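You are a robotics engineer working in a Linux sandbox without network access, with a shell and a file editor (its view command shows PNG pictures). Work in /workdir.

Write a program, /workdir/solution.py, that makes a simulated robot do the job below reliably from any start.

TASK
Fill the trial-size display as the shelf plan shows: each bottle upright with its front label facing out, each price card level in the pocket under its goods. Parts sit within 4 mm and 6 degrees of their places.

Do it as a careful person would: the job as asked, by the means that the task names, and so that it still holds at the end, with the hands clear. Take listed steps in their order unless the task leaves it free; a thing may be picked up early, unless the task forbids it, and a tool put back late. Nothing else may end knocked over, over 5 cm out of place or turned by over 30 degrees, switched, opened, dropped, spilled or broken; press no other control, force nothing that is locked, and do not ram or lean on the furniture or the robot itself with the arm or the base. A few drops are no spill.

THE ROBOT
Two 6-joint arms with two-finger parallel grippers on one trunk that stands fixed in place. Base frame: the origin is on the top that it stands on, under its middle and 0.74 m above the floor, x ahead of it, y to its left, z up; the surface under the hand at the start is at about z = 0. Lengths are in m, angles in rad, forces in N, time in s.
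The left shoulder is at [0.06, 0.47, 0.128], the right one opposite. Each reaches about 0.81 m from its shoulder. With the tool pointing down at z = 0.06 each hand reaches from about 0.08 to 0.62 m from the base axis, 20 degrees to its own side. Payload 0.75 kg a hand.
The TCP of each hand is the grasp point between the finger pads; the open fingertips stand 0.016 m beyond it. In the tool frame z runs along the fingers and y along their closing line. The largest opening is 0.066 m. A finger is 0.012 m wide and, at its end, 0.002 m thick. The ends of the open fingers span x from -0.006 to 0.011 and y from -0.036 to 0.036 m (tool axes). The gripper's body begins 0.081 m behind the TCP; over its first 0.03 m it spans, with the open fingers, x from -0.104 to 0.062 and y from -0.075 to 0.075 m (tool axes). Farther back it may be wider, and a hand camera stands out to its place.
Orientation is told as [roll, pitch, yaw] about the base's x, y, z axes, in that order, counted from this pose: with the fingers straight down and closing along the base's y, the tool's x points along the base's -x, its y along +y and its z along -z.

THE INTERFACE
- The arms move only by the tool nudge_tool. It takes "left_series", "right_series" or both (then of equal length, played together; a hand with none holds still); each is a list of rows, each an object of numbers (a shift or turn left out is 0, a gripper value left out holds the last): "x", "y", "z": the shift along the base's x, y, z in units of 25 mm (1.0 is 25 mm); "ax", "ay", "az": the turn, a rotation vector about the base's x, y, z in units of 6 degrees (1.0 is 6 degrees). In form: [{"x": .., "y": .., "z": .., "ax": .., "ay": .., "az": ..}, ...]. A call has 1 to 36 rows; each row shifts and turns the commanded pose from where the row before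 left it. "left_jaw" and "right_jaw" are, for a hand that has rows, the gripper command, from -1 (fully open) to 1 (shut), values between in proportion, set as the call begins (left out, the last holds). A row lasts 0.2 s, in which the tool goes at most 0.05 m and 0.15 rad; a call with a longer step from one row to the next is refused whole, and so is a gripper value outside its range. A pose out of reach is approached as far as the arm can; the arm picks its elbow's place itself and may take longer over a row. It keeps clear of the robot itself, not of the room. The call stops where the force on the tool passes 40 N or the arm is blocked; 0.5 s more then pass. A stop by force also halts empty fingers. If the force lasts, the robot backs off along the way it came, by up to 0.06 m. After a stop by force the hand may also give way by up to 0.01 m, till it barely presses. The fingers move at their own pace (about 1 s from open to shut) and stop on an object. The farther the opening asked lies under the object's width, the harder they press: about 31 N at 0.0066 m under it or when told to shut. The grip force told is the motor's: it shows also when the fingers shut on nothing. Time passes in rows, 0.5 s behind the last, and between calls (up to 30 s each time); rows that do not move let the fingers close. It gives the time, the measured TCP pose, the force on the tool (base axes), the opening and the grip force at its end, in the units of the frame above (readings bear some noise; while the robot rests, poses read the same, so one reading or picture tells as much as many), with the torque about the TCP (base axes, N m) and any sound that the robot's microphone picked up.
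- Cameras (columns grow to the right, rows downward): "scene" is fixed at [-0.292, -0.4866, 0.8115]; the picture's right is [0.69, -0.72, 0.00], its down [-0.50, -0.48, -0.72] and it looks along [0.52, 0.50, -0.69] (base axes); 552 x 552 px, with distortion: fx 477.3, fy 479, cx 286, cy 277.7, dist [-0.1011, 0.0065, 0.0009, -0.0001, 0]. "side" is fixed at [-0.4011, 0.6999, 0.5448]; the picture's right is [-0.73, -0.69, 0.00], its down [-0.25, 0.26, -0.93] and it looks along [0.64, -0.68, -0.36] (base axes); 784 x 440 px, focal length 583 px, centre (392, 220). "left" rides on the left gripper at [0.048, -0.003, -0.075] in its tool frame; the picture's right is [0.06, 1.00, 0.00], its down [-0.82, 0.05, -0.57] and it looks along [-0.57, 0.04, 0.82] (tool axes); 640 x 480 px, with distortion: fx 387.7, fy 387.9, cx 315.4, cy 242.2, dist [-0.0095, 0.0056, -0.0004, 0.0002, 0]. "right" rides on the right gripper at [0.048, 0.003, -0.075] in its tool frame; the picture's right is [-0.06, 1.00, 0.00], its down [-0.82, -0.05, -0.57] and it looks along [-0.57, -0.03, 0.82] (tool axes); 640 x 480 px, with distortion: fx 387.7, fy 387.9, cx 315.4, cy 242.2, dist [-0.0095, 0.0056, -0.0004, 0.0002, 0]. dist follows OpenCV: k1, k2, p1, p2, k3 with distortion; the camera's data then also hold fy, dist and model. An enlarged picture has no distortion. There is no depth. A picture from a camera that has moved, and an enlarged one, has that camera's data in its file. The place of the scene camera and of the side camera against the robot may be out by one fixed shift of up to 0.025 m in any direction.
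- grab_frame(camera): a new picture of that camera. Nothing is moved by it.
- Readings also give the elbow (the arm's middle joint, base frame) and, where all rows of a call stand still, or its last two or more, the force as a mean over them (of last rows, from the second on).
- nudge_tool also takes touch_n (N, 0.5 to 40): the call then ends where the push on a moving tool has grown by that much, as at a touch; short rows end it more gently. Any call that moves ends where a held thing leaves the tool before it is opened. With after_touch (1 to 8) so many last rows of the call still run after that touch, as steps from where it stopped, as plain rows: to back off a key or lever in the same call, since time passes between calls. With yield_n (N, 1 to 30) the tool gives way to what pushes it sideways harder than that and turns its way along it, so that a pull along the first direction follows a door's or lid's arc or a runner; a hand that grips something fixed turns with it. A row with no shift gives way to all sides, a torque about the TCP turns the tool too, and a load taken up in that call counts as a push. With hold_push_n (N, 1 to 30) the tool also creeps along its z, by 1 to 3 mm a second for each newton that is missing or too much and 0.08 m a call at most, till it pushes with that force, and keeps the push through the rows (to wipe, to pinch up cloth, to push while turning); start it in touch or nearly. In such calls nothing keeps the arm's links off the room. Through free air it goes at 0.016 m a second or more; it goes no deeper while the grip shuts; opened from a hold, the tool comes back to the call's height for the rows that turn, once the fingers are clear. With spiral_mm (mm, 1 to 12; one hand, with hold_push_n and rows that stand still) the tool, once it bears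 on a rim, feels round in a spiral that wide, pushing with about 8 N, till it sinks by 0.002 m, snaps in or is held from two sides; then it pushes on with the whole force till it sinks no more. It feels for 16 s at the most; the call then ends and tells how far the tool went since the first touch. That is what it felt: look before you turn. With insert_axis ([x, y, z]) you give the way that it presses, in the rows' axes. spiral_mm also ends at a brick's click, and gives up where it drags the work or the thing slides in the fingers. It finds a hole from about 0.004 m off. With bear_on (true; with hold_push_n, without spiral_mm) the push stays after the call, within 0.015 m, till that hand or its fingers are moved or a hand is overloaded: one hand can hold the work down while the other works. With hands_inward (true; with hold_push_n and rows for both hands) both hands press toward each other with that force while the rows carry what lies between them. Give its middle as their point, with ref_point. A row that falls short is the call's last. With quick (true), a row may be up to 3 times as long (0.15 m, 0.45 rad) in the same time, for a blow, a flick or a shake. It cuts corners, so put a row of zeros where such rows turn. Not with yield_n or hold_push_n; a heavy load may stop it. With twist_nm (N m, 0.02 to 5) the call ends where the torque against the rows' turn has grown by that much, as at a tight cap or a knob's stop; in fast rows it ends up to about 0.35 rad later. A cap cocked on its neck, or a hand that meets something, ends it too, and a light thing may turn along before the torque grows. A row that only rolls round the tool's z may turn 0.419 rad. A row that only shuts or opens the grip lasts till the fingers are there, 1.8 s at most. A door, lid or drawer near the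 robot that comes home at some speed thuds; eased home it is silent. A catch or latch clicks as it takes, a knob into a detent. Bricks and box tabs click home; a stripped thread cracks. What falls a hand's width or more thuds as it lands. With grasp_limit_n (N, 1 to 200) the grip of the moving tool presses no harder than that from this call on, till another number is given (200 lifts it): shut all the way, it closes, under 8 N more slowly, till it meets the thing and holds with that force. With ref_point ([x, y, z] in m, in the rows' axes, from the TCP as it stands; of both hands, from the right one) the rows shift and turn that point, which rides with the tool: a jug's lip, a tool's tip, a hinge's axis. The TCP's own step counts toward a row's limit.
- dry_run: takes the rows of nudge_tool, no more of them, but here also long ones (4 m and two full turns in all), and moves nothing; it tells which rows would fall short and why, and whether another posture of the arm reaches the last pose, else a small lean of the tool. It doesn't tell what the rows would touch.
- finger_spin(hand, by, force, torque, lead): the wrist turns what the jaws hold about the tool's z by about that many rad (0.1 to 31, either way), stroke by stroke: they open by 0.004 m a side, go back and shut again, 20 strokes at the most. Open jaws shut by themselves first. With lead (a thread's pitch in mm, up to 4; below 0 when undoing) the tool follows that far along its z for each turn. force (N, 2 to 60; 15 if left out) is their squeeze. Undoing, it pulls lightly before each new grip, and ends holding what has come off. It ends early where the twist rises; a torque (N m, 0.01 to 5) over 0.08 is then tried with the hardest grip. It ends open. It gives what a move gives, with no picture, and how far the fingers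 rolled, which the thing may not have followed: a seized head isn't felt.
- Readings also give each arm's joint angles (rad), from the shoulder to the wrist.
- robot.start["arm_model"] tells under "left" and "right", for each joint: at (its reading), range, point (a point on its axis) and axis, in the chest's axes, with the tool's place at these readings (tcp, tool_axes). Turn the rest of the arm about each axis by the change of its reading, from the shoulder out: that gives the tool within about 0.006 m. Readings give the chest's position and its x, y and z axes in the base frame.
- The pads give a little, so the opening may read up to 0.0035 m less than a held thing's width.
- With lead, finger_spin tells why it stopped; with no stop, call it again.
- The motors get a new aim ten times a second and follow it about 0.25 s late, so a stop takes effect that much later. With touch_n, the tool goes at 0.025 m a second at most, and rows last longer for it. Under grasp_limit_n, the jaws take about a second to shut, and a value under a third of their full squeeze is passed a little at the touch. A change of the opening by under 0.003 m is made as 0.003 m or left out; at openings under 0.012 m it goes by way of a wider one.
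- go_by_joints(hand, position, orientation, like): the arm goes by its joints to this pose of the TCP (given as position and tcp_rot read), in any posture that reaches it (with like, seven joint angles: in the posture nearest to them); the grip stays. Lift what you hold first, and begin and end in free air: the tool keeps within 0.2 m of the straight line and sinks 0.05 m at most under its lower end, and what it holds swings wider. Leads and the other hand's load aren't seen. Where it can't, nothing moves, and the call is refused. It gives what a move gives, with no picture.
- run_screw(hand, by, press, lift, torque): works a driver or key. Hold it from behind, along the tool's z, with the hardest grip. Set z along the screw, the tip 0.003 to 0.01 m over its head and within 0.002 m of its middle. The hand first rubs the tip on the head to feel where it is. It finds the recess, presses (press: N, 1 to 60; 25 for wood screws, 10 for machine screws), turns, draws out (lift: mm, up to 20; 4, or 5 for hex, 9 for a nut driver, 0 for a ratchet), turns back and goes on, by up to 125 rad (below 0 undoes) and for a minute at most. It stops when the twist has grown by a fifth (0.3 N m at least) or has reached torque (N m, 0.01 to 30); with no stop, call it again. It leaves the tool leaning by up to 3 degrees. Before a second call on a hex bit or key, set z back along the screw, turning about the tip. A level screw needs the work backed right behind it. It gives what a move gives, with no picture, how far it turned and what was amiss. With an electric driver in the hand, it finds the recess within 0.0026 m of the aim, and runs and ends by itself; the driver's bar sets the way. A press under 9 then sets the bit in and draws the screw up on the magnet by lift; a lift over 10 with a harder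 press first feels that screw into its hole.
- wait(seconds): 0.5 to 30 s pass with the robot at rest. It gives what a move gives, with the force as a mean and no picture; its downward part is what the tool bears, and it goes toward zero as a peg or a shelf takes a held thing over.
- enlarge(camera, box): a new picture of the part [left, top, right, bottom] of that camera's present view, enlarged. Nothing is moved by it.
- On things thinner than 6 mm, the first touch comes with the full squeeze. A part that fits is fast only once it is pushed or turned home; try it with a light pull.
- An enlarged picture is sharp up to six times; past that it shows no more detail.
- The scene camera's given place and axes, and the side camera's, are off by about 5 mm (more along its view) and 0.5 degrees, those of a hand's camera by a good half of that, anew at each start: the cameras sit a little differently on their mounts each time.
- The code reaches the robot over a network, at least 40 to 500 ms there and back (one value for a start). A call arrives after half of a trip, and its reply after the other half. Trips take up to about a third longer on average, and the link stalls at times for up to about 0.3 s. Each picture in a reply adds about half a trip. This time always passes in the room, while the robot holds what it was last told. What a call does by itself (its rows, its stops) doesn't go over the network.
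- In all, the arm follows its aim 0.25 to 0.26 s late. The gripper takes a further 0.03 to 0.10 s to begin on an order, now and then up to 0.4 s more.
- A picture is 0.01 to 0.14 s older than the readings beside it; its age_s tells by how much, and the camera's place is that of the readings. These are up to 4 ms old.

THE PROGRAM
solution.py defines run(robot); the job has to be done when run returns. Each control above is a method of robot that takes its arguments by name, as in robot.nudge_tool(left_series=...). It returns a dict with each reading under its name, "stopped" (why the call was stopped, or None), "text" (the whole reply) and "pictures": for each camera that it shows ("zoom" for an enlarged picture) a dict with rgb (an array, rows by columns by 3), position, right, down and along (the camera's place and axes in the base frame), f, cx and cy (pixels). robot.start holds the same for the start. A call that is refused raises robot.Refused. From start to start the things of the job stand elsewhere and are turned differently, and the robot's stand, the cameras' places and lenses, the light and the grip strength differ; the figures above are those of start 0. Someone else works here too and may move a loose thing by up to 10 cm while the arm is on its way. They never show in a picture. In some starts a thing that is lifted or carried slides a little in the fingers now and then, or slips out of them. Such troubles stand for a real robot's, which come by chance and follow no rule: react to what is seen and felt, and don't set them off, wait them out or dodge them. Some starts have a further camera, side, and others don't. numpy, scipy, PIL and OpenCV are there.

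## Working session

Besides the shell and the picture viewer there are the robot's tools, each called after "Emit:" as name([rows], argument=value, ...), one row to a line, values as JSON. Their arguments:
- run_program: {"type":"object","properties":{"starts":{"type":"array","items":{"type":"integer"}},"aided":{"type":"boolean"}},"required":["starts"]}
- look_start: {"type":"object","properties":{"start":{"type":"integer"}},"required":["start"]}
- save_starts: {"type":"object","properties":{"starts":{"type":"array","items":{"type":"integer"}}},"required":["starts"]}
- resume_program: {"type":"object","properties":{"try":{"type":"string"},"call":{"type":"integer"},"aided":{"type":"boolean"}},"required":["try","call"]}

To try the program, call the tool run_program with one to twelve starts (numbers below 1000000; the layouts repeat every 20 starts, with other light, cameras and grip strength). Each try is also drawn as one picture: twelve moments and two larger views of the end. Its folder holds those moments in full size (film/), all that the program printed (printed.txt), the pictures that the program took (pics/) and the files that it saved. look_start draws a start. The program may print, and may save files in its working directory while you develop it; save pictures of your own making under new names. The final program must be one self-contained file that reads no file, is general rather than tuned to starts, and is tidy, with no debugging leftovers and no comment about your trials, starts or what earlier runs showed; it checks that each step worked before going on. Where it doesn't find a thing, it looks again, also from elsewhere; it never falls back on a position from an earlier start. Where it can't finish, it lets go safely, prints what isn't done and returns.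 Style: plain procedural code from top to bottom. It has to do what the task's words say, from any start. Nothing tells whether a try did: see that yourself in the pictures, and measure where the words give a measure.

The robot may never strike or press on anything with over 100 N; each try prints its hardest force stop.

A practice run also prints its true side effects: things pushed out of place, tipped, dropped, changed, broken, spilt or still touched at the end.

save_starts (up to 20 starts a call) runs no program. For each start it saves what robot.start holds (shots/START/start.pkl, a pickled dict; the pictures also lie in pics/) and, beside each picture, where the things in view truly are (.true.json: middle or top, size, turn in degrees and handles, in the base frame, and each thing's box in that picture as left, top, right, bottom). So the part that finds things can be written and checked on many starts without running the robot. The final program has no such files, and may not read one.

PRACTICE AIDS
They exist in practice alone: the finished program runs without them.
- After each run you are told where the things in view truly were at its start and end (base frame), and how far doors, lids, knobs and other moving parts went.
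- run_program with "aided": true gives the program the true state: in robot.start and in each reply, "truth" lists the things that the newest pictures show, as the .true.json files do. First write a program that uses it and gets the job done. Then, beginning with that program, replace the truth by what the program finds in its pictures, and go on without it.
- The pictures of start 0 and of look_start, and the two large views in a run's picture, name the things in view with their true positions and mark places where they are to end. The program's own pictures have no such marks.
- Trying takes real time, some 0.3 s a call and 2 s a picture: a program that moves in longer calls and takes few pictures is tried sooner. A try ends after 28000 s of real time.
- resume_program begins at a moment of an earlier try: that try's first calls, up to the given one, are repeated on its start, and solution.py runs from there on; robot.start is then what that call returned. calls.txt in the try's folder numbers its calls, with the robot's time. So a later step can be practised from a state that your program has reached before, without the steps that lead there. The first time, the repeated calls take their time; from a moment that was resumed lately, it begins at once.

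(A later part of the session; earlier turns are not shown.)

```bash
cd /workdir && cat src/f_looking.py && cat dev/lg.sh dev/lib.py dev/t1.py dev/s2.py dev/ed.py; ls; df -h . | tail -1
```

```text
# ---------------------------------------------------------------- looking

LOCKED_ON = .42


def make_camera(picture, arm):
    view = make_view(picture)
    bend = picture['dist'][0] if picture.get('dist') is not None else 0
    return Record(T=view.T, focal=view.focal, centre=view.centre, free=view.free, bend=bend, arm=arm, sure=bool(arm),
                  covariance=spread(2, 2, .4, .4) if arm else spread(25, 25, 1, 1))


def blank_view(world, name):
    """What this camera has in view, without a picture."""
    camera = world.cameras[name]
    arm = camera.arm
    view = Record(name=name, T=true_camera(arm, arm.q) if arm else camera.T, focal=camera.focal, centre=camera.centre,
                  free=camera.free.copy(), balls=robot_balls([each for each in world.arms if each is not arm]))
    if arm:
        mask_fingers(view, arm)
    return view


def take(world, name, middle=None, radius=0):
    """A new picture from this camera, enlarged to the ball round middle if that is given."""
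    camera = world.cameras[name]
    size, arm, share = np.array(camera.free.shape[::-1]), camera.arm, 1
    if arm:
        take_readings(world, world.robot.wait(seconds=.5))
    blank = blank_view(world, name)
    if middle is not None:
        local = (middle - blank.T[:3, 3]) @ blank.T[:3, :3]
        flat = local[:2] / max(local[2], .01)
        share = max(2 * radius * camera.focal[0] / max(local[2], .01) / size.min(), 1 / 6)
    if share < .8:
        centre = flat * max(1 + camera.bend * flat @ flat, .8) * camera.focal + camera.centre
        corner = np.clip(centre - share * size / 2, 0, size - share * size)
        reply = world.robot.enlarge(camera=name, box=[int(edge) for edge in np.r_[corner, corner + share * size]])
    else:
        reply = world.robot.grab_frame(camera=name)
    view = make_view(reply['pictures']['zoom' if share < .8 else name])
    if arm:
        view.q = arm.q
        mask_fingers(view, arm)
    view.name, view.T, view.balls, view.covariance = name, blank.T, blank.balls, camera.covariance
    return view


def vantage(world, arm, targets):
    """A tool pose from which this arm's camera has a good view of these points (rows of point and normal)."""
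    points, normals, count = targets[:, :3], targets[:, 3:6], 4000
    eyes = rng.uniform((-.08, -.2, .13), (.55, .6, .42), (count, 3)) * [1, arm.side, 1]
    rays = points.mean(0) - eyes
    axes = pointing(np.arctan2(rays[:, 1], rays[:, 0]) + rng.normal(0, .08, count),
                    np.arccos(-unit(rays)[:, 2]) - rng.uniform(18, 45, count) * DEG)
    q = readings_for(arm, pose(eyes - axes @ arm.mount[:3, 3], axes))
    q = q[(play(q) > .08) & (length(rays) > .17)]
    q = q[clearance(world, arm, q) > MARGIN + 12 * MM]
    other = other_arm(world, arm)
    q = q[room_around(arm_balls(arm, q, arm.gap), box_set([]), arm_balls(other, other.q, other.gap)) > 55 * MM]
    if not len(q):
        raise Trouble('the %s arm has nowhere to look from' % arm.name)
    cameras = true_camera(arm, q)
    rays = cameras[:, None, :3, 3] - points
    worth = np.clip((unit(rays) * normals).sum(-1), 0, .8) / np.sqrt(length(rays) + .1)
    view, boxes, best = blank_view(world, arm.name), box_set(solids(world)), (-1, 0)
    for k in np.argsort(-worth.sum(1))[:200]:
        view.T = cameras[k]
        lifted = points + 7 * MM * unit(rays[k])
        best = max(best, (worth[k] @ in_sight(view, lifted, boxes) / (1 + .1 * length((q[k] - arm.q) * LEVERS)), k))
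    return true_tool(arm, q[best[1]])


def parking(arm):
    return pose((.14, arm.side * .5, .33), pointing(-1.1 * arm.side, .15))


def park(world, arm):
    if length(offset(true_tool(arm, arm.q), parking(arm))[:3]) > .04:
        travel(world, arm, parking(arm))


def learn(world, view):
    """Take a camera pose that was measured against the display into the calibration."""
    camera = world.cameras[view.name]
    if camera.arm:
        camera.arm.sightings.append((view.q, view.T, view.covariance))
        calibrate(camera.arm)
    else:
        camera.T, camera.covariance, camera.sure = view.T, view.covariance + spread(.5, .5, .05, .05), True


def usable_cameras(world):
    return [name for name, camera in world.cameras.items() if camera.sure]


def retry_cameras(world):
    """Give the fixed cameras whose pose is not yet known another try at the display."""
    for name, camera in world.cameras.items():
        if not camera.sure:
            view = take(world, name, world.display.T[:3, 3], .25)
            if search_camera(view, world.display, solids(world)) > LOCKED_ON:
                learn(world, view)


def find_display(display, views):
    """Find the display roughly, by its colours; a finding counts if two cameras lock on to its edges there."""
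    seeds = standing(np.arange(.15, .6, .02), np.arange(-.4, .4, .02), np.arange(-30, 31, 6) * DEG)
    by_colour = colour_judge(display.model.spots, views)
    for T, _ in search(lambda poses, _: by_colour(poses, True), seeds, 20, .06, spread(12, 0, 0, 3)):
        if sum(search_camera(Record(**vars(view)), Record(model=display.model, T=T), []) > LOCKED_ON for view in views) > 1:
            display.T = T
            break


def survey(world):
    """Look the top over from above with every camera, find the display, and calibrate on it."""
    display = world.display
    for arm in world.arms:
        travel(world, arm, parking(arm))
    views = [take(world, name, np.array([.3, 0, .05]), .5) for name in world.cameras]
    find_display(display, views)
    for arm in world.arms:
        for x, y, z, azimuth, pitch in LOOKOUTS:
            y = max(y + arm.side * display.T[1, 3], INNERMOST)
            attempt(travel, world, arm, pose((x, arm.side * y, z), pointing(arm.side * azimuth, pitch)))
            views.append(take(world, arm.name))
        park(world, arm)
        own = [view for view in views if view.name == arm.name]
        find_mount(arm, own)
        for view in own:
            view.T = true_camera(arm, view.q)
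    find_display(display, views)
    guesses, weights = [], []
    for view in views:
        told = view.T
        view.sure = search_camera(view, display, []) > LOCKED_ON
        guesses.append(offset(told @ inverse(view.T) @ display.T, display.T))
        weights.append([1, 1, 1, 1, 1, 1 if world.cameras[view.name].arm else 30 / (1 + view.covariance[5, 5] / (.5 * DEG) ** 2)])
    for view, guess in zip(views, guesses):
        view.sure &= length((guess - np.median(guesses, 0))[:2]) < .07
    sure = [view.sure for view in views]
    if sum(sure) < 3:
        raise Trouble('the display is not to be found')
    rough = display.T
    display.T = nudged(rough, np.average(np.array(guesses)[sure], 0, np.array(weights)[sure]) * [1, 1, 0, 0, 0, 1])
    for view in compress(views, sure):
        view.T = display.T @ inverse(rough) @ view.T
        learn(world, view)
        view.covariance = view.covariance + spread(.5, .5, .05, .05)
    retry_cameras(world)
    views = [view for view in views if world.cameras[view.name].sure]
    for view in views:
        if not view.sure:
            camera = world.cameras[view.name]
            view.T, view.covariance = (true_camera(camera.arm, view.q), 4 * camera.covariance) if camera.arm else (camera.T, camera.covariance)
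    return views
#!/bin/sh
# lg.sh run from to [width]
awk -v a=$2 -v b=$3 '$1>=a && $1<=b' /workdir/runs/$1/log.txt | grep -v "${SKIP:-settle\|  find\|fingers}" | sed 's/ sd \[[^]]*\]//; s/cleaner //; s/  */ /g; s/\[ /[/g; s/truetilt/tt/; s/ (the readings.*//; s/; the commanded.*//' | cut -c1-${4:-215}
import glob,pickle,sys
for _f in sorted(glob.glob('/workdir/src/?_*.py')): exec(compile(open(_f).read(),_f,'exec'))
np.set_printoptions(linewidth=200,suppress=True,precision=2)
from sheet import sheet
def kind_of(name): return [k for k in BOTTLES if k in name][0]
def truth_pose(t):
    return pose(np.array(t['centre'])-[0,0,t['size'][2]/2],about(2,(t['yaw']+90)*DEG))
def old_views(run):
    out=[]
    for d in pickle.load(open(run+'/log.pkl','rb')):
        if 'im' in d:
            v=make_view(dict(list(d['pictures'].values())[0],rgb=cv2.imread(f"{run}/im{d['im']:03d}.png")[...,::-1])); v.d=d; v.n=d['im']; v.name=d['cam']; v.T0=v.T.copy(); out.append(v)
    return out
def draw(v,things,others=None,k=2,box=None,gamma=.7):
    im=cv2.resize((255*(v.rgb[...,::-1]/255.)**gamma).astype(np.uint8),None,fx=k,fy=k,interpolation=cv2.INTER_CUBIC); U=[]
    for t in things:
        e=edges_in_sight(t,v,things if others is None else others)
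        if not len(e): continue
        f=candidates(v,e,.7*MM); ok=(f.clear*np.exp(-.5*(f.places/f.widths)**2)).max(1); U.append(f.pixels)
        for u,o in zip(f.pixels,ok): cv2.circle(im,tuple(int(a) for a in ((u+.5)*k-.5)*16),20,(0,255,0) if o>.4 else (0,0,255),-1,cv2.LINE_AA,4)
    if box and U:
        U=np.vstack(U)*k; c=(U.min(0)+U.max(0))/2; r=max((U.max(0)-U.min(0)).max()/2*1.15,60)
        im=cv2.getRectSubPix(im,(int(2*r),int(2*r)),tuple(map(float,c)))
    return im
PAL=np.array([(160,60,220),(0,140,230),(140,130,0),(0,0,0),(255,255,255),(0,255,255),(110,90,80),(0,160,0),(40,70,120),(0,0,220),(0,0,0)],np.uint8)
def classes(v):
    m=colour_maps(v)[0].copy(); m[4]*=1.2; m[6]*=.8; m[8]*=.9; m[10]=-1; im=PAL[m.argmax(0)]; im[m.max(0)<.25]=(170,170,170); return im
D=display_model()
def load(run,ns=None):
    V={}
    for d in pickle.load(open(f'/workdir/runs/{run}/log.pkl','rb')):
        if ns is not None and d['n'] not in ns: continue
        rgb=cv2.imread(f"/workdir/runs/{run}/im{d['n']:03d}.jpg")[...,::-1]; T=d['T']
        v=make_view(dict(rgb=rgb,f=d['focal'][0],fy=d['focal'][1],cx=d['centre'][0],cy=d['centre'][1],position=T[:3,3],right=T[:3,0],down=T[:3,1],along=T[:3,2]))
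        v.arms={h:Record(name=h,fix=pose(),side=1 if h=="left" else -1,**a) for h,a in d['arms'].items()}
        for k in ('n','name','balls','covariance','q','truth','tag','display','time','call','parts'): setattr(v,k,d[k])
        if v.name in v.arms: mask_fingers(v,v.arms[v.name])
        else: v.free=np.unpackbits(d['free'])[:v.free.size].reshape(v.free.shape)
        V[v.n]=v
    return V
def rectify(v,T,u,w,k=8):
    "u: y range (left to right as seen from the front), w: z range, plane x=0 of T"
    ys=np.arange(u[0],u[1],np.sign(u[1]-u[0])/k); zs=np.arange(w[1],w[0],-1/k); P=np.stack(np.broadcast_arrays(0,ys[None],zs[:,None]),-1)*MM
    im=sample(v.rgb,project(v,apply(T,P.reshape(-1,3))).reshape(len(zs),len(ys),2))[...,::-1]; im=(255*(im/255.)**.7).astype(np.uint8).copy()
    for i,y in enumerate(ys):
        if abs(y-round(y/5)*5)<.5/k: cv2.line(im,(i,0),(i,8),(0,0,255)); round(y)%10 or cv2.putText(im,str(round(y)),(i-10,20),0,.4,(0,0,255))
    for i,z in enumerate(zs):
        if abs(z-round(z/5)*5)<.5/k: cv2.line(im,(0,i),(8,i),(0,0,255)); cv2.putText(im,str(round(z)),(10,i+4),0,.4,(0,0,255))
    return im
def frame(v,y0): return v.display@pose((-.3534,-y0,0))
def true_of(v,name,y0,near=None):
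    ts=[t for t in v.truth if name in t['name']]
    Ts=[frame(v,y0)@truth_pose(t) for t in ts]
    return min(Ts,key=lambda T:0 if near is None else length(T[:3,3]-near)) if Ts else None
def reg(v,others=()):
    d=Record(model=D,T=v.display); fit([d],[v],[(v,v.T,spread(3,3,.6,.6))],[3,2,1.3,.8,.5],list(others)); return d
MODELS={(s,k):bottle_model(BOTTLES[k]) if s=='bottle' else card_model(BOTTLES[k].colour) for s in ('bottle','card') for k in BOTTLES}
def world_at(run,n=None,time=None):
    L=pickle.load(open(f'/workdir/runs/{run}/log.pkl','rb'))
    d=[d for d in L if (d['n']==n if n else d['time']<=time)][-1]
    w=Record(display=Record(model=D,T=d['display']),places=[],d=d)
    w.parts=[Record(name=k+' '+s,sort=s,kind=k,T=T,model=MODELS[s,k],failures=[]) for s,k,T in d['parts']]
    w.fixtures=[w.display]
    if len(d['fixtures'])==3:
        w.board,w.rail=Record(model=board_model(),T=d['fixtures'][1]),Record(model=rail_model(),T=d['fixtures'][2]); w.fixtures+=[w.board,w.rail]
    w.no_go=[Record(T=d['display'],model=Record(boxes=np.array(NO_GO)*MM))]
    w.arms=[Record(name=h,side=1 if h=='left' else -1,fix=pose(),sightings=[],**a) for h,a in d['arms'].items()]
    for a in w.arms:
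        if a.held:
            t=true_tool(a,a.q); a.held=min([p for p in w.parts if p.name==a.held],key=lambda p:length(p.T[:2,3]-t[:2,3])); a.grip=inverse(t)@a.held.T
    for kind,y in zip(['floor cleaner','disinfectant','toilet cleaner','bathroom cleaner'],(135,45,-45,-135)):
        for row,(sort,x,z) in enumerate(ROWS): w.places.append(Record(sort=sort,kind=kind,row=row,T=w.display.T@pose(np.array([x,y,z])*MM),part=None,tries=0))
    ys=[T[1,3] for s,k,T in [d for d in L if len(d['parts'])>=8][0]['parts']]; w.span=min(ys),max(ys)
    w.cameras={n:Record(arm=None) for n in ('left','right','scene','side')}
    return w
from lib import *
import sys
ims=[]
for run,n,kind in [a.split(':') for a in sys.argv[1:]]:
    n=int(n); v=load(run,[n])[n]; L=pickle.load(open(f'/workdir/runs/{run}/log.pkl','rb')); v.T=L[n-1]['T1']; w=world_at(run,n=n)
    ps=[p for p in w.parts if kind in p.name.replace(' ','_')]
    p=min(ps,key=lambda p:length(project(v,middle_of(p))-np.array(v.rgb.shape[1::-1])/2)) if v.name not in v.arms else min(ps,key=lambda p:length(middle_of(p)-v.T[:3,3]))
    im=draw(v,[p],solids(w),k=1)
    for b in v.balls:
        d=(b[:3]-v.T[:3,3])@v.T[:3,2]
        if d>.05:
            u=project(v,b[:3])
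            if abs(u).max()<5000: cv2.circle(im,tuple(int(a) for a in u),int(b[3]*v.focal[0]/d),(255,200,0),1)
    im=cv2.resize(im,(int(im.shape[1]*400/im.shape[0]),400)); c=im.shape[1]//2; im=cv2.getRectSubPix(im,(480,400),(c,200)); cv2.putText(im,f'{run[-3:]} {n} {v.name}',(5,20),0,.6,(0,255,255),2); ims.append(im)
while len(ims)%3: ims.append(0*ims[0])
cv2.imwrite('/workdir/v/a.png',cv2.vconcat([cv2.hconcat(ims[k:k+3]) for k in range(0,len(ims),3)]))
from lib import *
import time
run,kind,a,b=sys.argv[1:5]; a,b=int(a),int(b); near=np.array(eval(sys.argv[5])) if len(sys.argv)>5 else None
L=pickle.load(open(f'/workdir/runs/{run}/log.pkl','rb')); V=load(run,range(a,b+1)); w=world_at(run,n=b)
for n,v in V.items(): v.T=L[n-1]['T1']; v.covariance=L[n-1]['cov1']
kind=[k for k in BOTTLES if kind in k][0]
w.parts=[p for p in w.parts if not(p.kind==kind and p.sort=='bottle' and p.T[2,3]<.035)]
print({(tuple(t['centre']),t['tilt']) for v in V.values() for t in v.truth if kind in t['name'] and 'bottle' in t['name']})
for k in range(1 if len(sys.argv)>6 else 4):
    p=new_part(kind,'bottle',None); t=time.time(); f=find_bottle(w,p,list(V.values()),near); print('%.2f'%f.score,middle_of(f)*1e3,f.T[:3,2],'%.1f'%f.front,'%.1fs'%(time.time()-t))
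if len(sys.argv)>6:
    _r=refit
    def refit(*a):
        f=_r(*a); print('  ',apply(a[3],f.model.middle)[0]*1e3,a[3][:3,2],a[3][2,0].round(2),'->','%.2f q%.2f'%(f.score,quality(f)),middle_of(f)*1e3,f.T[:3,2],f.T[2,0].round(2),'%.1f'%f.front); return f
    import lib; lib.refit=refit; find_bottle(w,p,list(V.values()),near)
def sub(f,a,b):
    f='/workdir/src/'+f; s=open(f).read(); assert s.count(a)>=1,(f,a); open(f,'w').write(s.replace(a,b,1))
def cut(f,a,b,new):
    "replace from a up to (not including) b; b None: to the end"
    f='/workdir/src/'+f; s=open(f).read(); i=s.index(a); j=len(s) if b is None else s.index(b,i+1); open(f,'w').write(s[:i]+new+s[j:])
dev
mk.sh
pics
runs
shots
solution.py
src
start0
v
/dev/vda        252G  8.6G   73G  11% /
```

```bash
cd /workdir && cat src/h_job.py
```

```text
# ---------------------------------------------------------------- choosing moves

EASY, MOST_TRIES = 5, 12
# Where a card's foot is aimed, try by try, in mm from the middle of its pocket.
CARD_AIMS = [(-.5, -.3), (-.5, -.3), (-.5, -1.1), (-.5, .5), (-1.3, -.3), (.5, -.3), (-.5, -.3)]


def hover(tool):
    """The pose from which the hand goes down to this one, and to which it backs off."""
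    return raised(tool, 30 * MM) @ pose(-25 * MM * UP)


def tool_costs(world, arm, part, hold, tools):
    """How awkward it is for the arm to have its fingers round the part at each of these tool poses; inf where it cannot."""
    q, hovering, lifted = [readings_for(arm, poses) for poses in (tools, hover(tools), raised(tools, part.model.lift))]
    spare = np.min([play(q), play(hovering), play(lifted)], 0)
    possible = (spare > 0) & (abs(tools[:, 2, 1]) < .15) & (tools[:, 2, 2] < .05)
    costs = np.full(len(tools), np.inf)
    if possible.any():
        balls = arm_balls(arm, q[possible], hold.opening)
        balls[:, 10:, 3] += 6 * MM
        balls[:, :4, 3] -= 4 * MM
        room = room_around(np.hstack([balls, arm_balls(arm, hovering[possible], OPEN)]), obstacles(world, part), ROBOT_BALLS)
        pitch = np.arctan2(-tools[possible, 2, 0], -tools[possible, 2, 2])
        costs[possible] = np.where(room > 3 * MM, .008 / room, np.inf) + .12 / (spare[possible] + .06) + ((pitch - .05) / .45) ** 2
    return costs


def grasp_costs(world, part, hold, T):
    """For each arm, the cost of each of this hold's grasps on the part in the pose T."""
    return [tool_costs(world, arm, part, hold, T @ hold.grasps) for arm in world.arms]


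def distrust(part, arm, hold):
    """What each of this hold's grasps costs more because ones like it have failed on the part."""
    gaps = [length(offset(hold.grasps, failed.grasp) / np.repeat([.02, 20 * DEG], 3)) for failed in part.failures if failed.arm is arm]
    return 3 * np.exp(-np.square(gaps)).sum(0)


def best_carry(world, part, hold, starts, target):
    """The best way to carry the part to target, given the costs of grasping it where it starts."""
    carries = []
    for arm, costs in zip(world.arms, starts):
        costs, usable = costs + distrust(part, arm, hold), np.isfinite(costs)
        if usable.any():
            costs[usable] += tool_costs(world, arm, part, hold, target @ hold.grasps[usable])
        carries.append(Record(cost=costs.min(), arm=arm, part=part, hold=hold, grasp=hold.grasps[costs.argmin()], target=target))
    return cheapest(carries)


def cheapest(carries):
    return min(carries, key=lambda carry: carry.cost, default=Record(cost=np.inf))


def free_spots(world, part):
    """Poses, in random order, in which the bottle could stand on the top with room round it."""
    spots = standing(np.arange(.09, .56, .015), np.arange(*world.span, .015), [0])
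    spots = spots[room_around(moved_balls(spots, balls_at([(0, 0, 66)], 0)), obstacles(world, part), ROBOT_BALLS) > 65 * MM]
    spots = spots[np.argsort(rng.random(len(spots)) * (.02 + abs(spots[:, 1, 3])) ** 2)]
    return spots @ pose(axes=about(2, rng.integers(24, size=len(spots)) * 15 * DEG))


def plan(world, part, place, away_from=None):
    """The next carry that brings the part to the place: straight there, or to a spot where it is taken anew.

    With away_from, the part is only put aside, clear of these points.
    """
    best, usual = cheapest([]), part.model.hold
    for hold in part.model.holds_lying if is_lying(part.T) else [usual]:
        starts = grasp_costs(world, part, hold, part.T)
        if away_from is None:
            best = cheapest([best, best_carry(world, part, hold, starts, place.T)])
        if best.cost > EASY and not is_card(part) and np.isfinite(starts).any():
            spots = free_spots(world, part)
            if away_from is not None:
                spots = spots[length(spots[:, None, :3, 3] - away_from).min(1) > .17]
            for spot in np.vstack([spots[:90], spots[90::len(spots) // 30 + 1]]):
                carry = best_carry(world, part, hold, starts, spot)
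                if carry.cost < best.cost:
                    onward = best_carry(world, part, usual, grasp_costs(world, part, usual, spot), place.T).cost
                    carry.cost += 2 + min(onward, 40 + 50 * abs(spot[1, 3]))
                    best = cheapest([best, carry])
    best.place, best.steps = place, [pick, deliver]
    return best


def plan_shove(world, part, place, arm, count=15000):
    """The stroke of the shut fingers that slides and turns a fallen bottle so that the hand gets most room at its cap."""
    spots = np.c_[middle_of(part)[:2] + rng.uniform(-.11, .11, (count, 2)), np.full(count, 26 * MM)]
    ways = unit((apply(part.T, np.outer(rng.uniform(.01, .11, count), UP)) - spots) * [1, 1, 0])
    starts = pose(spots, pointing(rng.uniform(0, 2 * np.pi, count), rng.uniform(0, .7, count)))
    levers = np.cross(spots - middle_of(part), ways) * UP
    steps = .05 * np.c_[ways * .04 ** 2, levers] / (.04 ** 2 + levers[:, 2:] ** 2)

    def room(tools, but=None):
        q = readings_for(arm, tools)
        return np.where(play(q) > .05, room_around(arm_balls(arm, q, 0), obstacles(world, but), ROBOT_BALLS), -1)

    possible, middle = room(pose(.02 * ways) @ starts) < 0, pose(part.model.middle[0])
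    for share in (0, .5, 1):
        moved = nudged(part.T @ middle, share * steps) @ inverse(middle)
        possible &= (room(raised(starts, share * .05)) > 3 * MM) & (room(pose(share * .065 * ways) @ starts, part) > 3 * MM)
        possible &= room_around(moved_balls(raised(moved, .015), part.model.balls), obstacles(world, part), ROBOT_BALLS) > -2 * MM
    if not possible.any():
        return cheapest([])
    starts, ways, grasps = starts[possible], ways[possible], part.model.holds_lying[0].grasps
    grasps = grasps[np.argsort(abs((part.T @ grasps)[:, 2, 1]) + (part.T @ grasps)[:, 2, 2] / 4)[:12]]
    rooms = room_around(moved_balls(moved[possible, None] @ grasps, HAND_BALLS), obstacles(world, part), ROBOT_BALLS).mean(1)
    best = rooms.argmax()
    return Record(steps=[shove], cost=-rooms[best], arm=arm, part=part, place=place, grasp=inverse(part.T) @ starts[best],
                  start=starts[best], end=pose(.065 * ways[best]) @ starts[best])


def suited(world, place):
    """The parts that could go to this place, the nearest first."""
    taken = [other.part for other in world.places if other is not place]
    parts = [part for part in world.parts if (part.sort, part.kind) == (place.sort, place.kind) and not among(part, taken)]
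    return sorted(parts, key=lambda part: length(part.T[:3, 3] - place.T[:3, 3]))


def open_places(world):
    """Enter which part stands at which place; gives the places that still need work."""
    for place in world.places:
        place.part = None
        place.part = next((part for part in suited(world, place) if miss(part, place) < 5), None)
    return [place for place in world.places if not (place.part and miss(place.part, place) < min(.6 + .04 * place.tries, .8))]


def make_room(world, cramped):
    """Carries that take standing bottles away from these parts and places: into the back row if they belong there."""
    points = np.array([point for part, place in cramped for point in [middle_of(part)] + is_card(part) * [place.T[:3, 3]]])
    for part in sorted(loose_bottles(world), key=lambda part: length(part.T[:3, 3] - points).min()):
        back, front = [place for place in world.places if (place.sort, place.kind) == (part.sort, part.kind)]
        if length(part.T[:3, 3] - points).min() < .16 and is_upright(part.T):
            yield plan(world, part, front, points) if back.part else plan(world, part, back)


def offers(world, places):
    """Moves, best first. What needs most room goes first: fallen bottles, cards, the back row, the front row."""
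    cramped = [(part, place) for place in places for part in suited(world, place) if is_card(part) or not is_upright(part.T)]
    if cramped:
        carries = [plan(world, part, place) for part, place in sorted(cramped, key=lambda pair: is_card(pair[0]))]
        yield from (carry for carry in carries if carry.cost < 2 * EASY)
        yield from make_room(world, cramped)
        yield from carries
        for part, place in cramped:
            if not is_card(part) and place.tries < MOST_TRIES / 2:
                yield cheapest([plan_shove(world, part, place, arm) for arm in world.arms])
    for place in sorted(places, key=lambda place: (place.row, place.part is None, place.tries)):
        yield cheapest([plan(world, part, place) for part in ([place.part] if place.part else suited(world, place))])


def choose(world):
    places = [place for place in open_places(world) if place.tries < MOST_TRIES]
    return next((move for move in offers(world, places) if np.isfinite(move.cost) and move.place.tries < MOST_TRIES), None)


# ---------------------------------------------------------------- carrying

def measure(world, part, arm):
    """Find the part, which is at rest, from where the arm's hand is now."""
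    found = locate(world, part, pictures_of(world, part, arm))
    if found.score < CONVINCING:
        raise Trouble('the %s is not to be seen where it was' % part.name)
    part.T = found.T
    take_bearings(arm, found.views[0])


def gripping(arm):
    return bool(arm.held) and abs(arm.gap - arm.hold.thickness) < 5 * MM


def measure_held(world, carry):
    """Find how the part sits in the fingers, and where it is."""
    arm, part = carry.arm, carry.part
    if not gripping(arm):
        raise Trouble('the %s is not in the fingers' % part.name)
    views = pictures_of(world, part, arm)
    take_bearings(arm, views[0])
    tool = true_tool(arm, arm.q)
    axes = np.kron(np.eye(2), tool[:3, :3])
    play_in_hand = np.diag(np.square([3 * MM, .7 * MM, 3 * MM, .7 * DEG, 5 * DEG, .7 * DEG])) if is_card(part) else spread(4, 4, 4, 5)
    expected, covariance = tool @ inverse(carry.grasp), axes @ play_in_hand @ axes.T + views[0].covariance
    found = refit(world, part, views, tool @ arm.grip, expected, covariance)
    if found.score < PLAIN:
        swings = tool @ pose(carry.hold.pads, about(1, np.arange(-94.5, 95, 4.5) * DEG)) @ pose(-carry.hold.pads) @ inverse(carry.grasp)
        found = best_of([found] + [refit(world, part, views, T, T, covariance) for T in swings])
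    if found.score < CONVINCING:
        raise Trouble('the %s is not to be seen in the fingers' % part.name)
    take_bearings(arm, found.views[0])
    part.T, arm.grip = found.T, inverse(true_tool(arm, arm.q)) @ found.T


def pick(world, carry):
    arm, part, planned = carry.arm, carry.part, carry.part.T
    park(world, other_arm(world, arm))
    set_fingers(world, arm, OPEN)
    travel(world, arm, hover(planned @ carry.grasp))
    settle(world, arm, hover(planned @ carry.grasp), 3 * MM)
    measure(world, part, arm)
    tool, step = part.T @ carry.grasp, offset(part.T, planned)
    if length(step[:3]) > 12 * MM or length(step[3:]) > 12 * DEG:
        raise Trouble('the %s is not where it was' % part.name)
    set_fingers(world, arm, carry.hold.opening)
    settle(world, arm, raised(tool, 25 * MM), 2 * MM)
    settle(world, arm, raised(tool, 3 * MM), 2 * MM)
    settle(world, arm, tool)
    set_fingers(world, arm, 0)
    arm.held, arm.hold, arm.grip, carry.origin = part, carry.hold, inverse(carry.grasp), part.T
    if not gripping(arm):
        raise Trouble('the fingers did not close on the %s' % part.name)
    if is_lying(part.T):
        glide(world, arm, raised(tool, 150 * MM))
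        measure_held(world, carry)
    else:
        glide(world, arm, raised(tool, part.model.lift))


def line_up(world, carry, goal):
    """Correct the held part's pose until the cameras see it at goal."""
    for _ in range(4):
        settle(world, carry.arm, goal @ inverse(carry.arm.grip), .6 * MM)
        measure_held(world, carry)
        step = offset(carry.part.T, goal)
        if length(step[:2]) < MM and length(step[3:]) < 1.5 * DEG:
            break


def put(world, carry, target):
    """Set the held part down: a card is first dipped into its slot, to see that it does not catch on the rim."""
    arm, part, model, helper = carry.arm, carry.part, carry.part.model, other_arm(world, carry.arm)
    exact = is_card(part) or target[2, 3] > .02
    park(world, helper)
    travel(world, arm, raised(target, model.lift) @ inverse(arm.grip))
    settle(world, arm, raised(target, model.lift) @ inverse(arm.grip), 3 * MM)
    if exact:
        travel(world, helper, vantage(world, helper, surface_of(Record(T=raised(target, model.poise), model=model))))
    measure_held(world, carry)
    for count, (x, y) in enumerate(CARD_AIMS):
        aim = target @ pose(np.array([x, y, 0]) * MM) if is_card(part) else target
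        if exact:
            line_up(world, carry, raised(aim, model.poise))
        else:
            settle(world, arm, raised(aim, model.poise) @ inverse(arm.grip))
        glide(world, arm, raised(aim, model.dip) @ inverse(arm.grip), .1)
        measure_held(world, carry)
        step = offset(part.T, raised(target, max(model.dip, 0)))
        allowed = (2.5 if is_card(part) else 1.5 + .2 * count if exact else 8) * MM
        if length(step[:2]) < allowed and step[2] < 2.5 * MM and length(step[3:]) < 3.5 * DEG:
            break
        glide(world, arm, raised(true_tool(arm, arm.q), model.poise - model.dip))
    else:
        raise Trouble('the %s does not go where it should' % part.name)
    if is_card(part):
        glide(world, arm, raised(aim, 8 * MM) @ inverse(arm.grip), .1)
        glide(world, arm, raised(aim, -2 * MM) @ inverse(arm.grip), .1)
    part.T = target if is_card(part) else pose(np.r_[part.T[:2, 3], target[2, 3]], about(2, heading(part.T)))
    let_go(world, arm)
    measure(world, part, arm)


def let_go(world, arm):
    arm.held = None
    set_fingers(world, arm, arm.hold.opening)
    tool = true_tool(arm, arm.q)
    glide(world, arm, raised(tool, 25 * MM))
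    glide(world, arm, hover(tool))
    set_fingers(world, arm, OPEN)


def refuge(world, carry):
    """Where on the top the held bottle can best be stood as it is gripped."""
    part = carry.part
    spots = np.vstack([free_spots(world, part)[:800] for _ in range(4)])
    costs = tool_costs(world, carry.arm, part, carry.hold, spots @ inverse(carry.arm.grip)) + 5 * length(spots[:, :3, 3] - part.T[:3, 3])
    if not np.isfinite(costs).any():
        raise Trouble('there is nowhere to stand the %s' % part.name)
    return spots[costs.argmin()]


def deliver(world, carry):
    """Put the held part at its target, or aside if it sits in the fingers in a way that does not allow that."""
    tool = carry.target @ inverse(carry.arm.grip)
    possible = is_card(carry.part) or np.isfinite(tool_costs(world, carry.arm, carry.part, carry.hold, tool[None])[0])
    put(world, carry, carry.target if possible else refuge(world, carry))


def put_back(world, carry):
    put(world, carry, carry.origin if is_card(carry.part) else refuge(world, carry))


def rise(world, arm):
    glide(world, arm, raised(true_tool(arm, arm.q), arm.held.model.lift))


def lower(world, arm):
    """Bring the held part straight down onto whatever is under it."""
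    heights = -np.arange(0, .5, .002)
    room = room_around(moved_balls(raised(arm.held.T, heights), arm.held.model.balls), box_set(solids(world, arm.held)), ROBOT_BALLS)
    glide(world, arm, raised(true_tool(arm, arm.q), heights[np.argmax(room < 0)]), .15)


def recover(world, carry):
    """After a mishap, get the hand empty and clear, and find out where the part is."""
    arm, part = carry.arm, carry.part
    part.failures.append(carry)
    print('Recovering from a mishap with the %s.' % part.name)
    for step in (deliver, deliver, put_back, put_back):
        if gripping(arm):
            attempt(rise, world, arm)
            attempt(step, world, carry)
    if gripping(arm):
        attempt(lower, world, arm)
    if arm.held:
        attempt(let_go, world, arm)
    for each in (other_arm(world, arm), arm):
        attempt(park, world, each)
    find_again(world, part, all_pictures(world))


def shove(world, stroke):
    arm, part = stroke.arm, stroke.part
    park(world, other_arm(world, arm))
    set_fingers(world, arm, 0)
    travel(world, arm, raised(stroke.start, .05))
    settle(world, arm, raised(stroke.start, .05), 2 * MM)
    measure(world, part, arm)
    settle(world, arm, stroke.start, 2 * MM)
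    glide(world, arm, stroke.end, .12)
    glide(world, arm, raised(stroke.end, .05))
    park(world, arm)
    set_fingers(world, arm, OPEN)
    find_again(world, part, all_pictures(world))


def fill(world):
    while move := choose(world):
        move.place.tries += 1
        if not all(attempt(step, world, move) for step in move.steps):
            attempt(recover, world, move)
        open_places(world)
        attempt(watch, world)


def prepare(world):
    find_things(world, survey(world))


def run(robot):
    start = robot.start
    world = Record(robot=robot, arms=[make_arm(start, name) for name in SHOULDERS], parts=[], places=[],
                   display=Record(model=display_model(), T=pose()), fixtures=[], no_go=[UNKNOWN])
    arms = {arm.name: arm for arm in world.arms}
    world.cameras = {name: make_camera(picture, arms.get(name)) for name, picture in start['pictures'].items()}
    if attempt(prepare, world):
        for _ in range(4):
            attempt(fill, world)
            attempt(inspect, world)
            if not open_places(world):
                break
    for arm in world.arms:
        attempt(park, world, arm)
    if not world.places:
        print('Not done: nothing was put into the display.')
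    for place in open_places(world):
        print('Not done: the %s %s %s.' % (place.kind, place.sort, ('in its pocket', 'in the back row', 'in the front row')[place.row]))
```

```bash
cd /workdir && ls runs | tr '\n' ' '; cd dev; python3 t1.py 025_start160:184:bathroom_cleaner_bottle 025_start160:185:bathroom_cleaner_bottle 025_start160:186:bathroom_cleaner_bottle 025_start160:187:bathroom_cleaner_bottle 025_start160:188:bathroom_cleaner_bottle 025_start160:190:bathroom_cleaner_bottle; grep -n "bands" -B8 -A8 ../src/b_models.py | head -80
```

```text
002_start5 003_start0 004_start1 005_start9 006_start2 006_start26 006_start4 007_start10 007_start18 007_start6 007_start8 008_start0 008_start1 009_start1 010_start1 010_start7 011_start20 011_start25 011_start27 011_start37 012_start23 012_start32 012_start39 012_start40 012_start45 012_start57 013_start1 013_start5 014_start1 015_start100 015_start102 015_start103 015_start105 015_start107 015_start117 016_start102 017_start102 018_start102 019_start100 019_start103 019_start105 019_start112 019_start117 019_start119 020_start117 021_start121 021_start124 021_start126 021_start128 021_start129 021_start130 021_start131 021_start133 022_start134 022_start135 022_start136 022_start138 022_start142 022_start147 023_start136 024_start136 024_start138 024_start142 024_start143 024_start145 024_start151 024_start154 024_start157 025_start154 025_start160 025_start161 025_start166 025_start168 025_start169 025_start170 025_start172 104-            points = surface(z, angle)
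105-            round_, up = unit(surface(z, angle + .01) - points), unit(surface(z + .1, angle) - points)
106-            edges.append(edge_points(points * MM, round_ if rise else up, rise * up + swing * round_, spec.colour,
107-                                     np.cross(up, round_)))
108-    if spec.labels[0][1] < spec.band[1]:
109-        points = surface(spec.band[1], np.linspace(-45, 45, 12) * DEG)
110-        edges.append(edge_points(points * MM, unit(np.gradient(points, axis=0)), UP, 'light', (-1, 0, 0)))
111-    foot, top = spec.band
112:    bands = [surface(*grid(heights, np.linspace(-43, 43, 9) * DEG + side).T) * MM
113-             for side in (0, np.pi) for heights in (np.linspace(foot + 2, top - 2, 4), np.linspace(top + 3, top + 22, 4))]
114-    on_cap = middles[..., 2] > spec.collar
115-    chosen = np.searchsorted(np.cumsum(areas) / areas.sum(), np.arange(110) * .618034 % 1)
116-    depth, width, height = sections[:, 1].max(), sections[:, 2].max(), sections[-1, 0]
117-    radius, _, side, _ = section_at(sections, spec.collar + 3)
118-    cap, all_round, waist = (0, side, spec.collar + 10.5), np.arange(0, 360, 15), 2 * section_at(sections, 78)[1]
119-    holds_lying = [hold_at(cap, all_round, 90, 2 * radius, 35, (4, 0, 10))]
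120-    if waist < 58:
121-        holds_lying.append(hold_at((0, 0, 78), all_round if width == depth else [0, 180], 75, waist, 66, (4, 0, 4)))
122-    return Record(
123-        sections=sections * [MM, MM, MM, MM, 1], mesh=mesh * MM, middles=middles * MM, normals=normals,
124:        collar=spec.collar * MM, colour=spec.colour, crisp=spec.crisp, bands=np.reshape(bands, (2, 2, -1, 3)), edges=np.vstack(edges),
125-        spots=np.vstack([spots(middles.reshape(-1, 3)[[k]], normals.reshape(-1, 3)[k],
126-                               spec.cap if on_cap.flat[k] else 'pale' if on_label.flat[k] else spec.colour) for k in chosen]),
127-        boxes=np.array([[(-depth, -width, 0), (depth, width, spec.collar - 5)],
128-                        [(-radius, side - radius, spec.collar - 5), (radius, side + radius, height)]]) * MM,
129-        balls=balls_at(surface(*grid(np.linspace(2, spec.collar - 12, 5), np.arange(8) * np.pi / 4).T), 3),
130-        hold=hold_at(cap, all_round, 60, 2 * radius, 46), holds_lying=holds_lying,
131-        lift=28 * MM, poise=6 * MM, dip=-2.5 * MM, middle=np.array([[0, 0, height / 2]]) * MM)
132-
```

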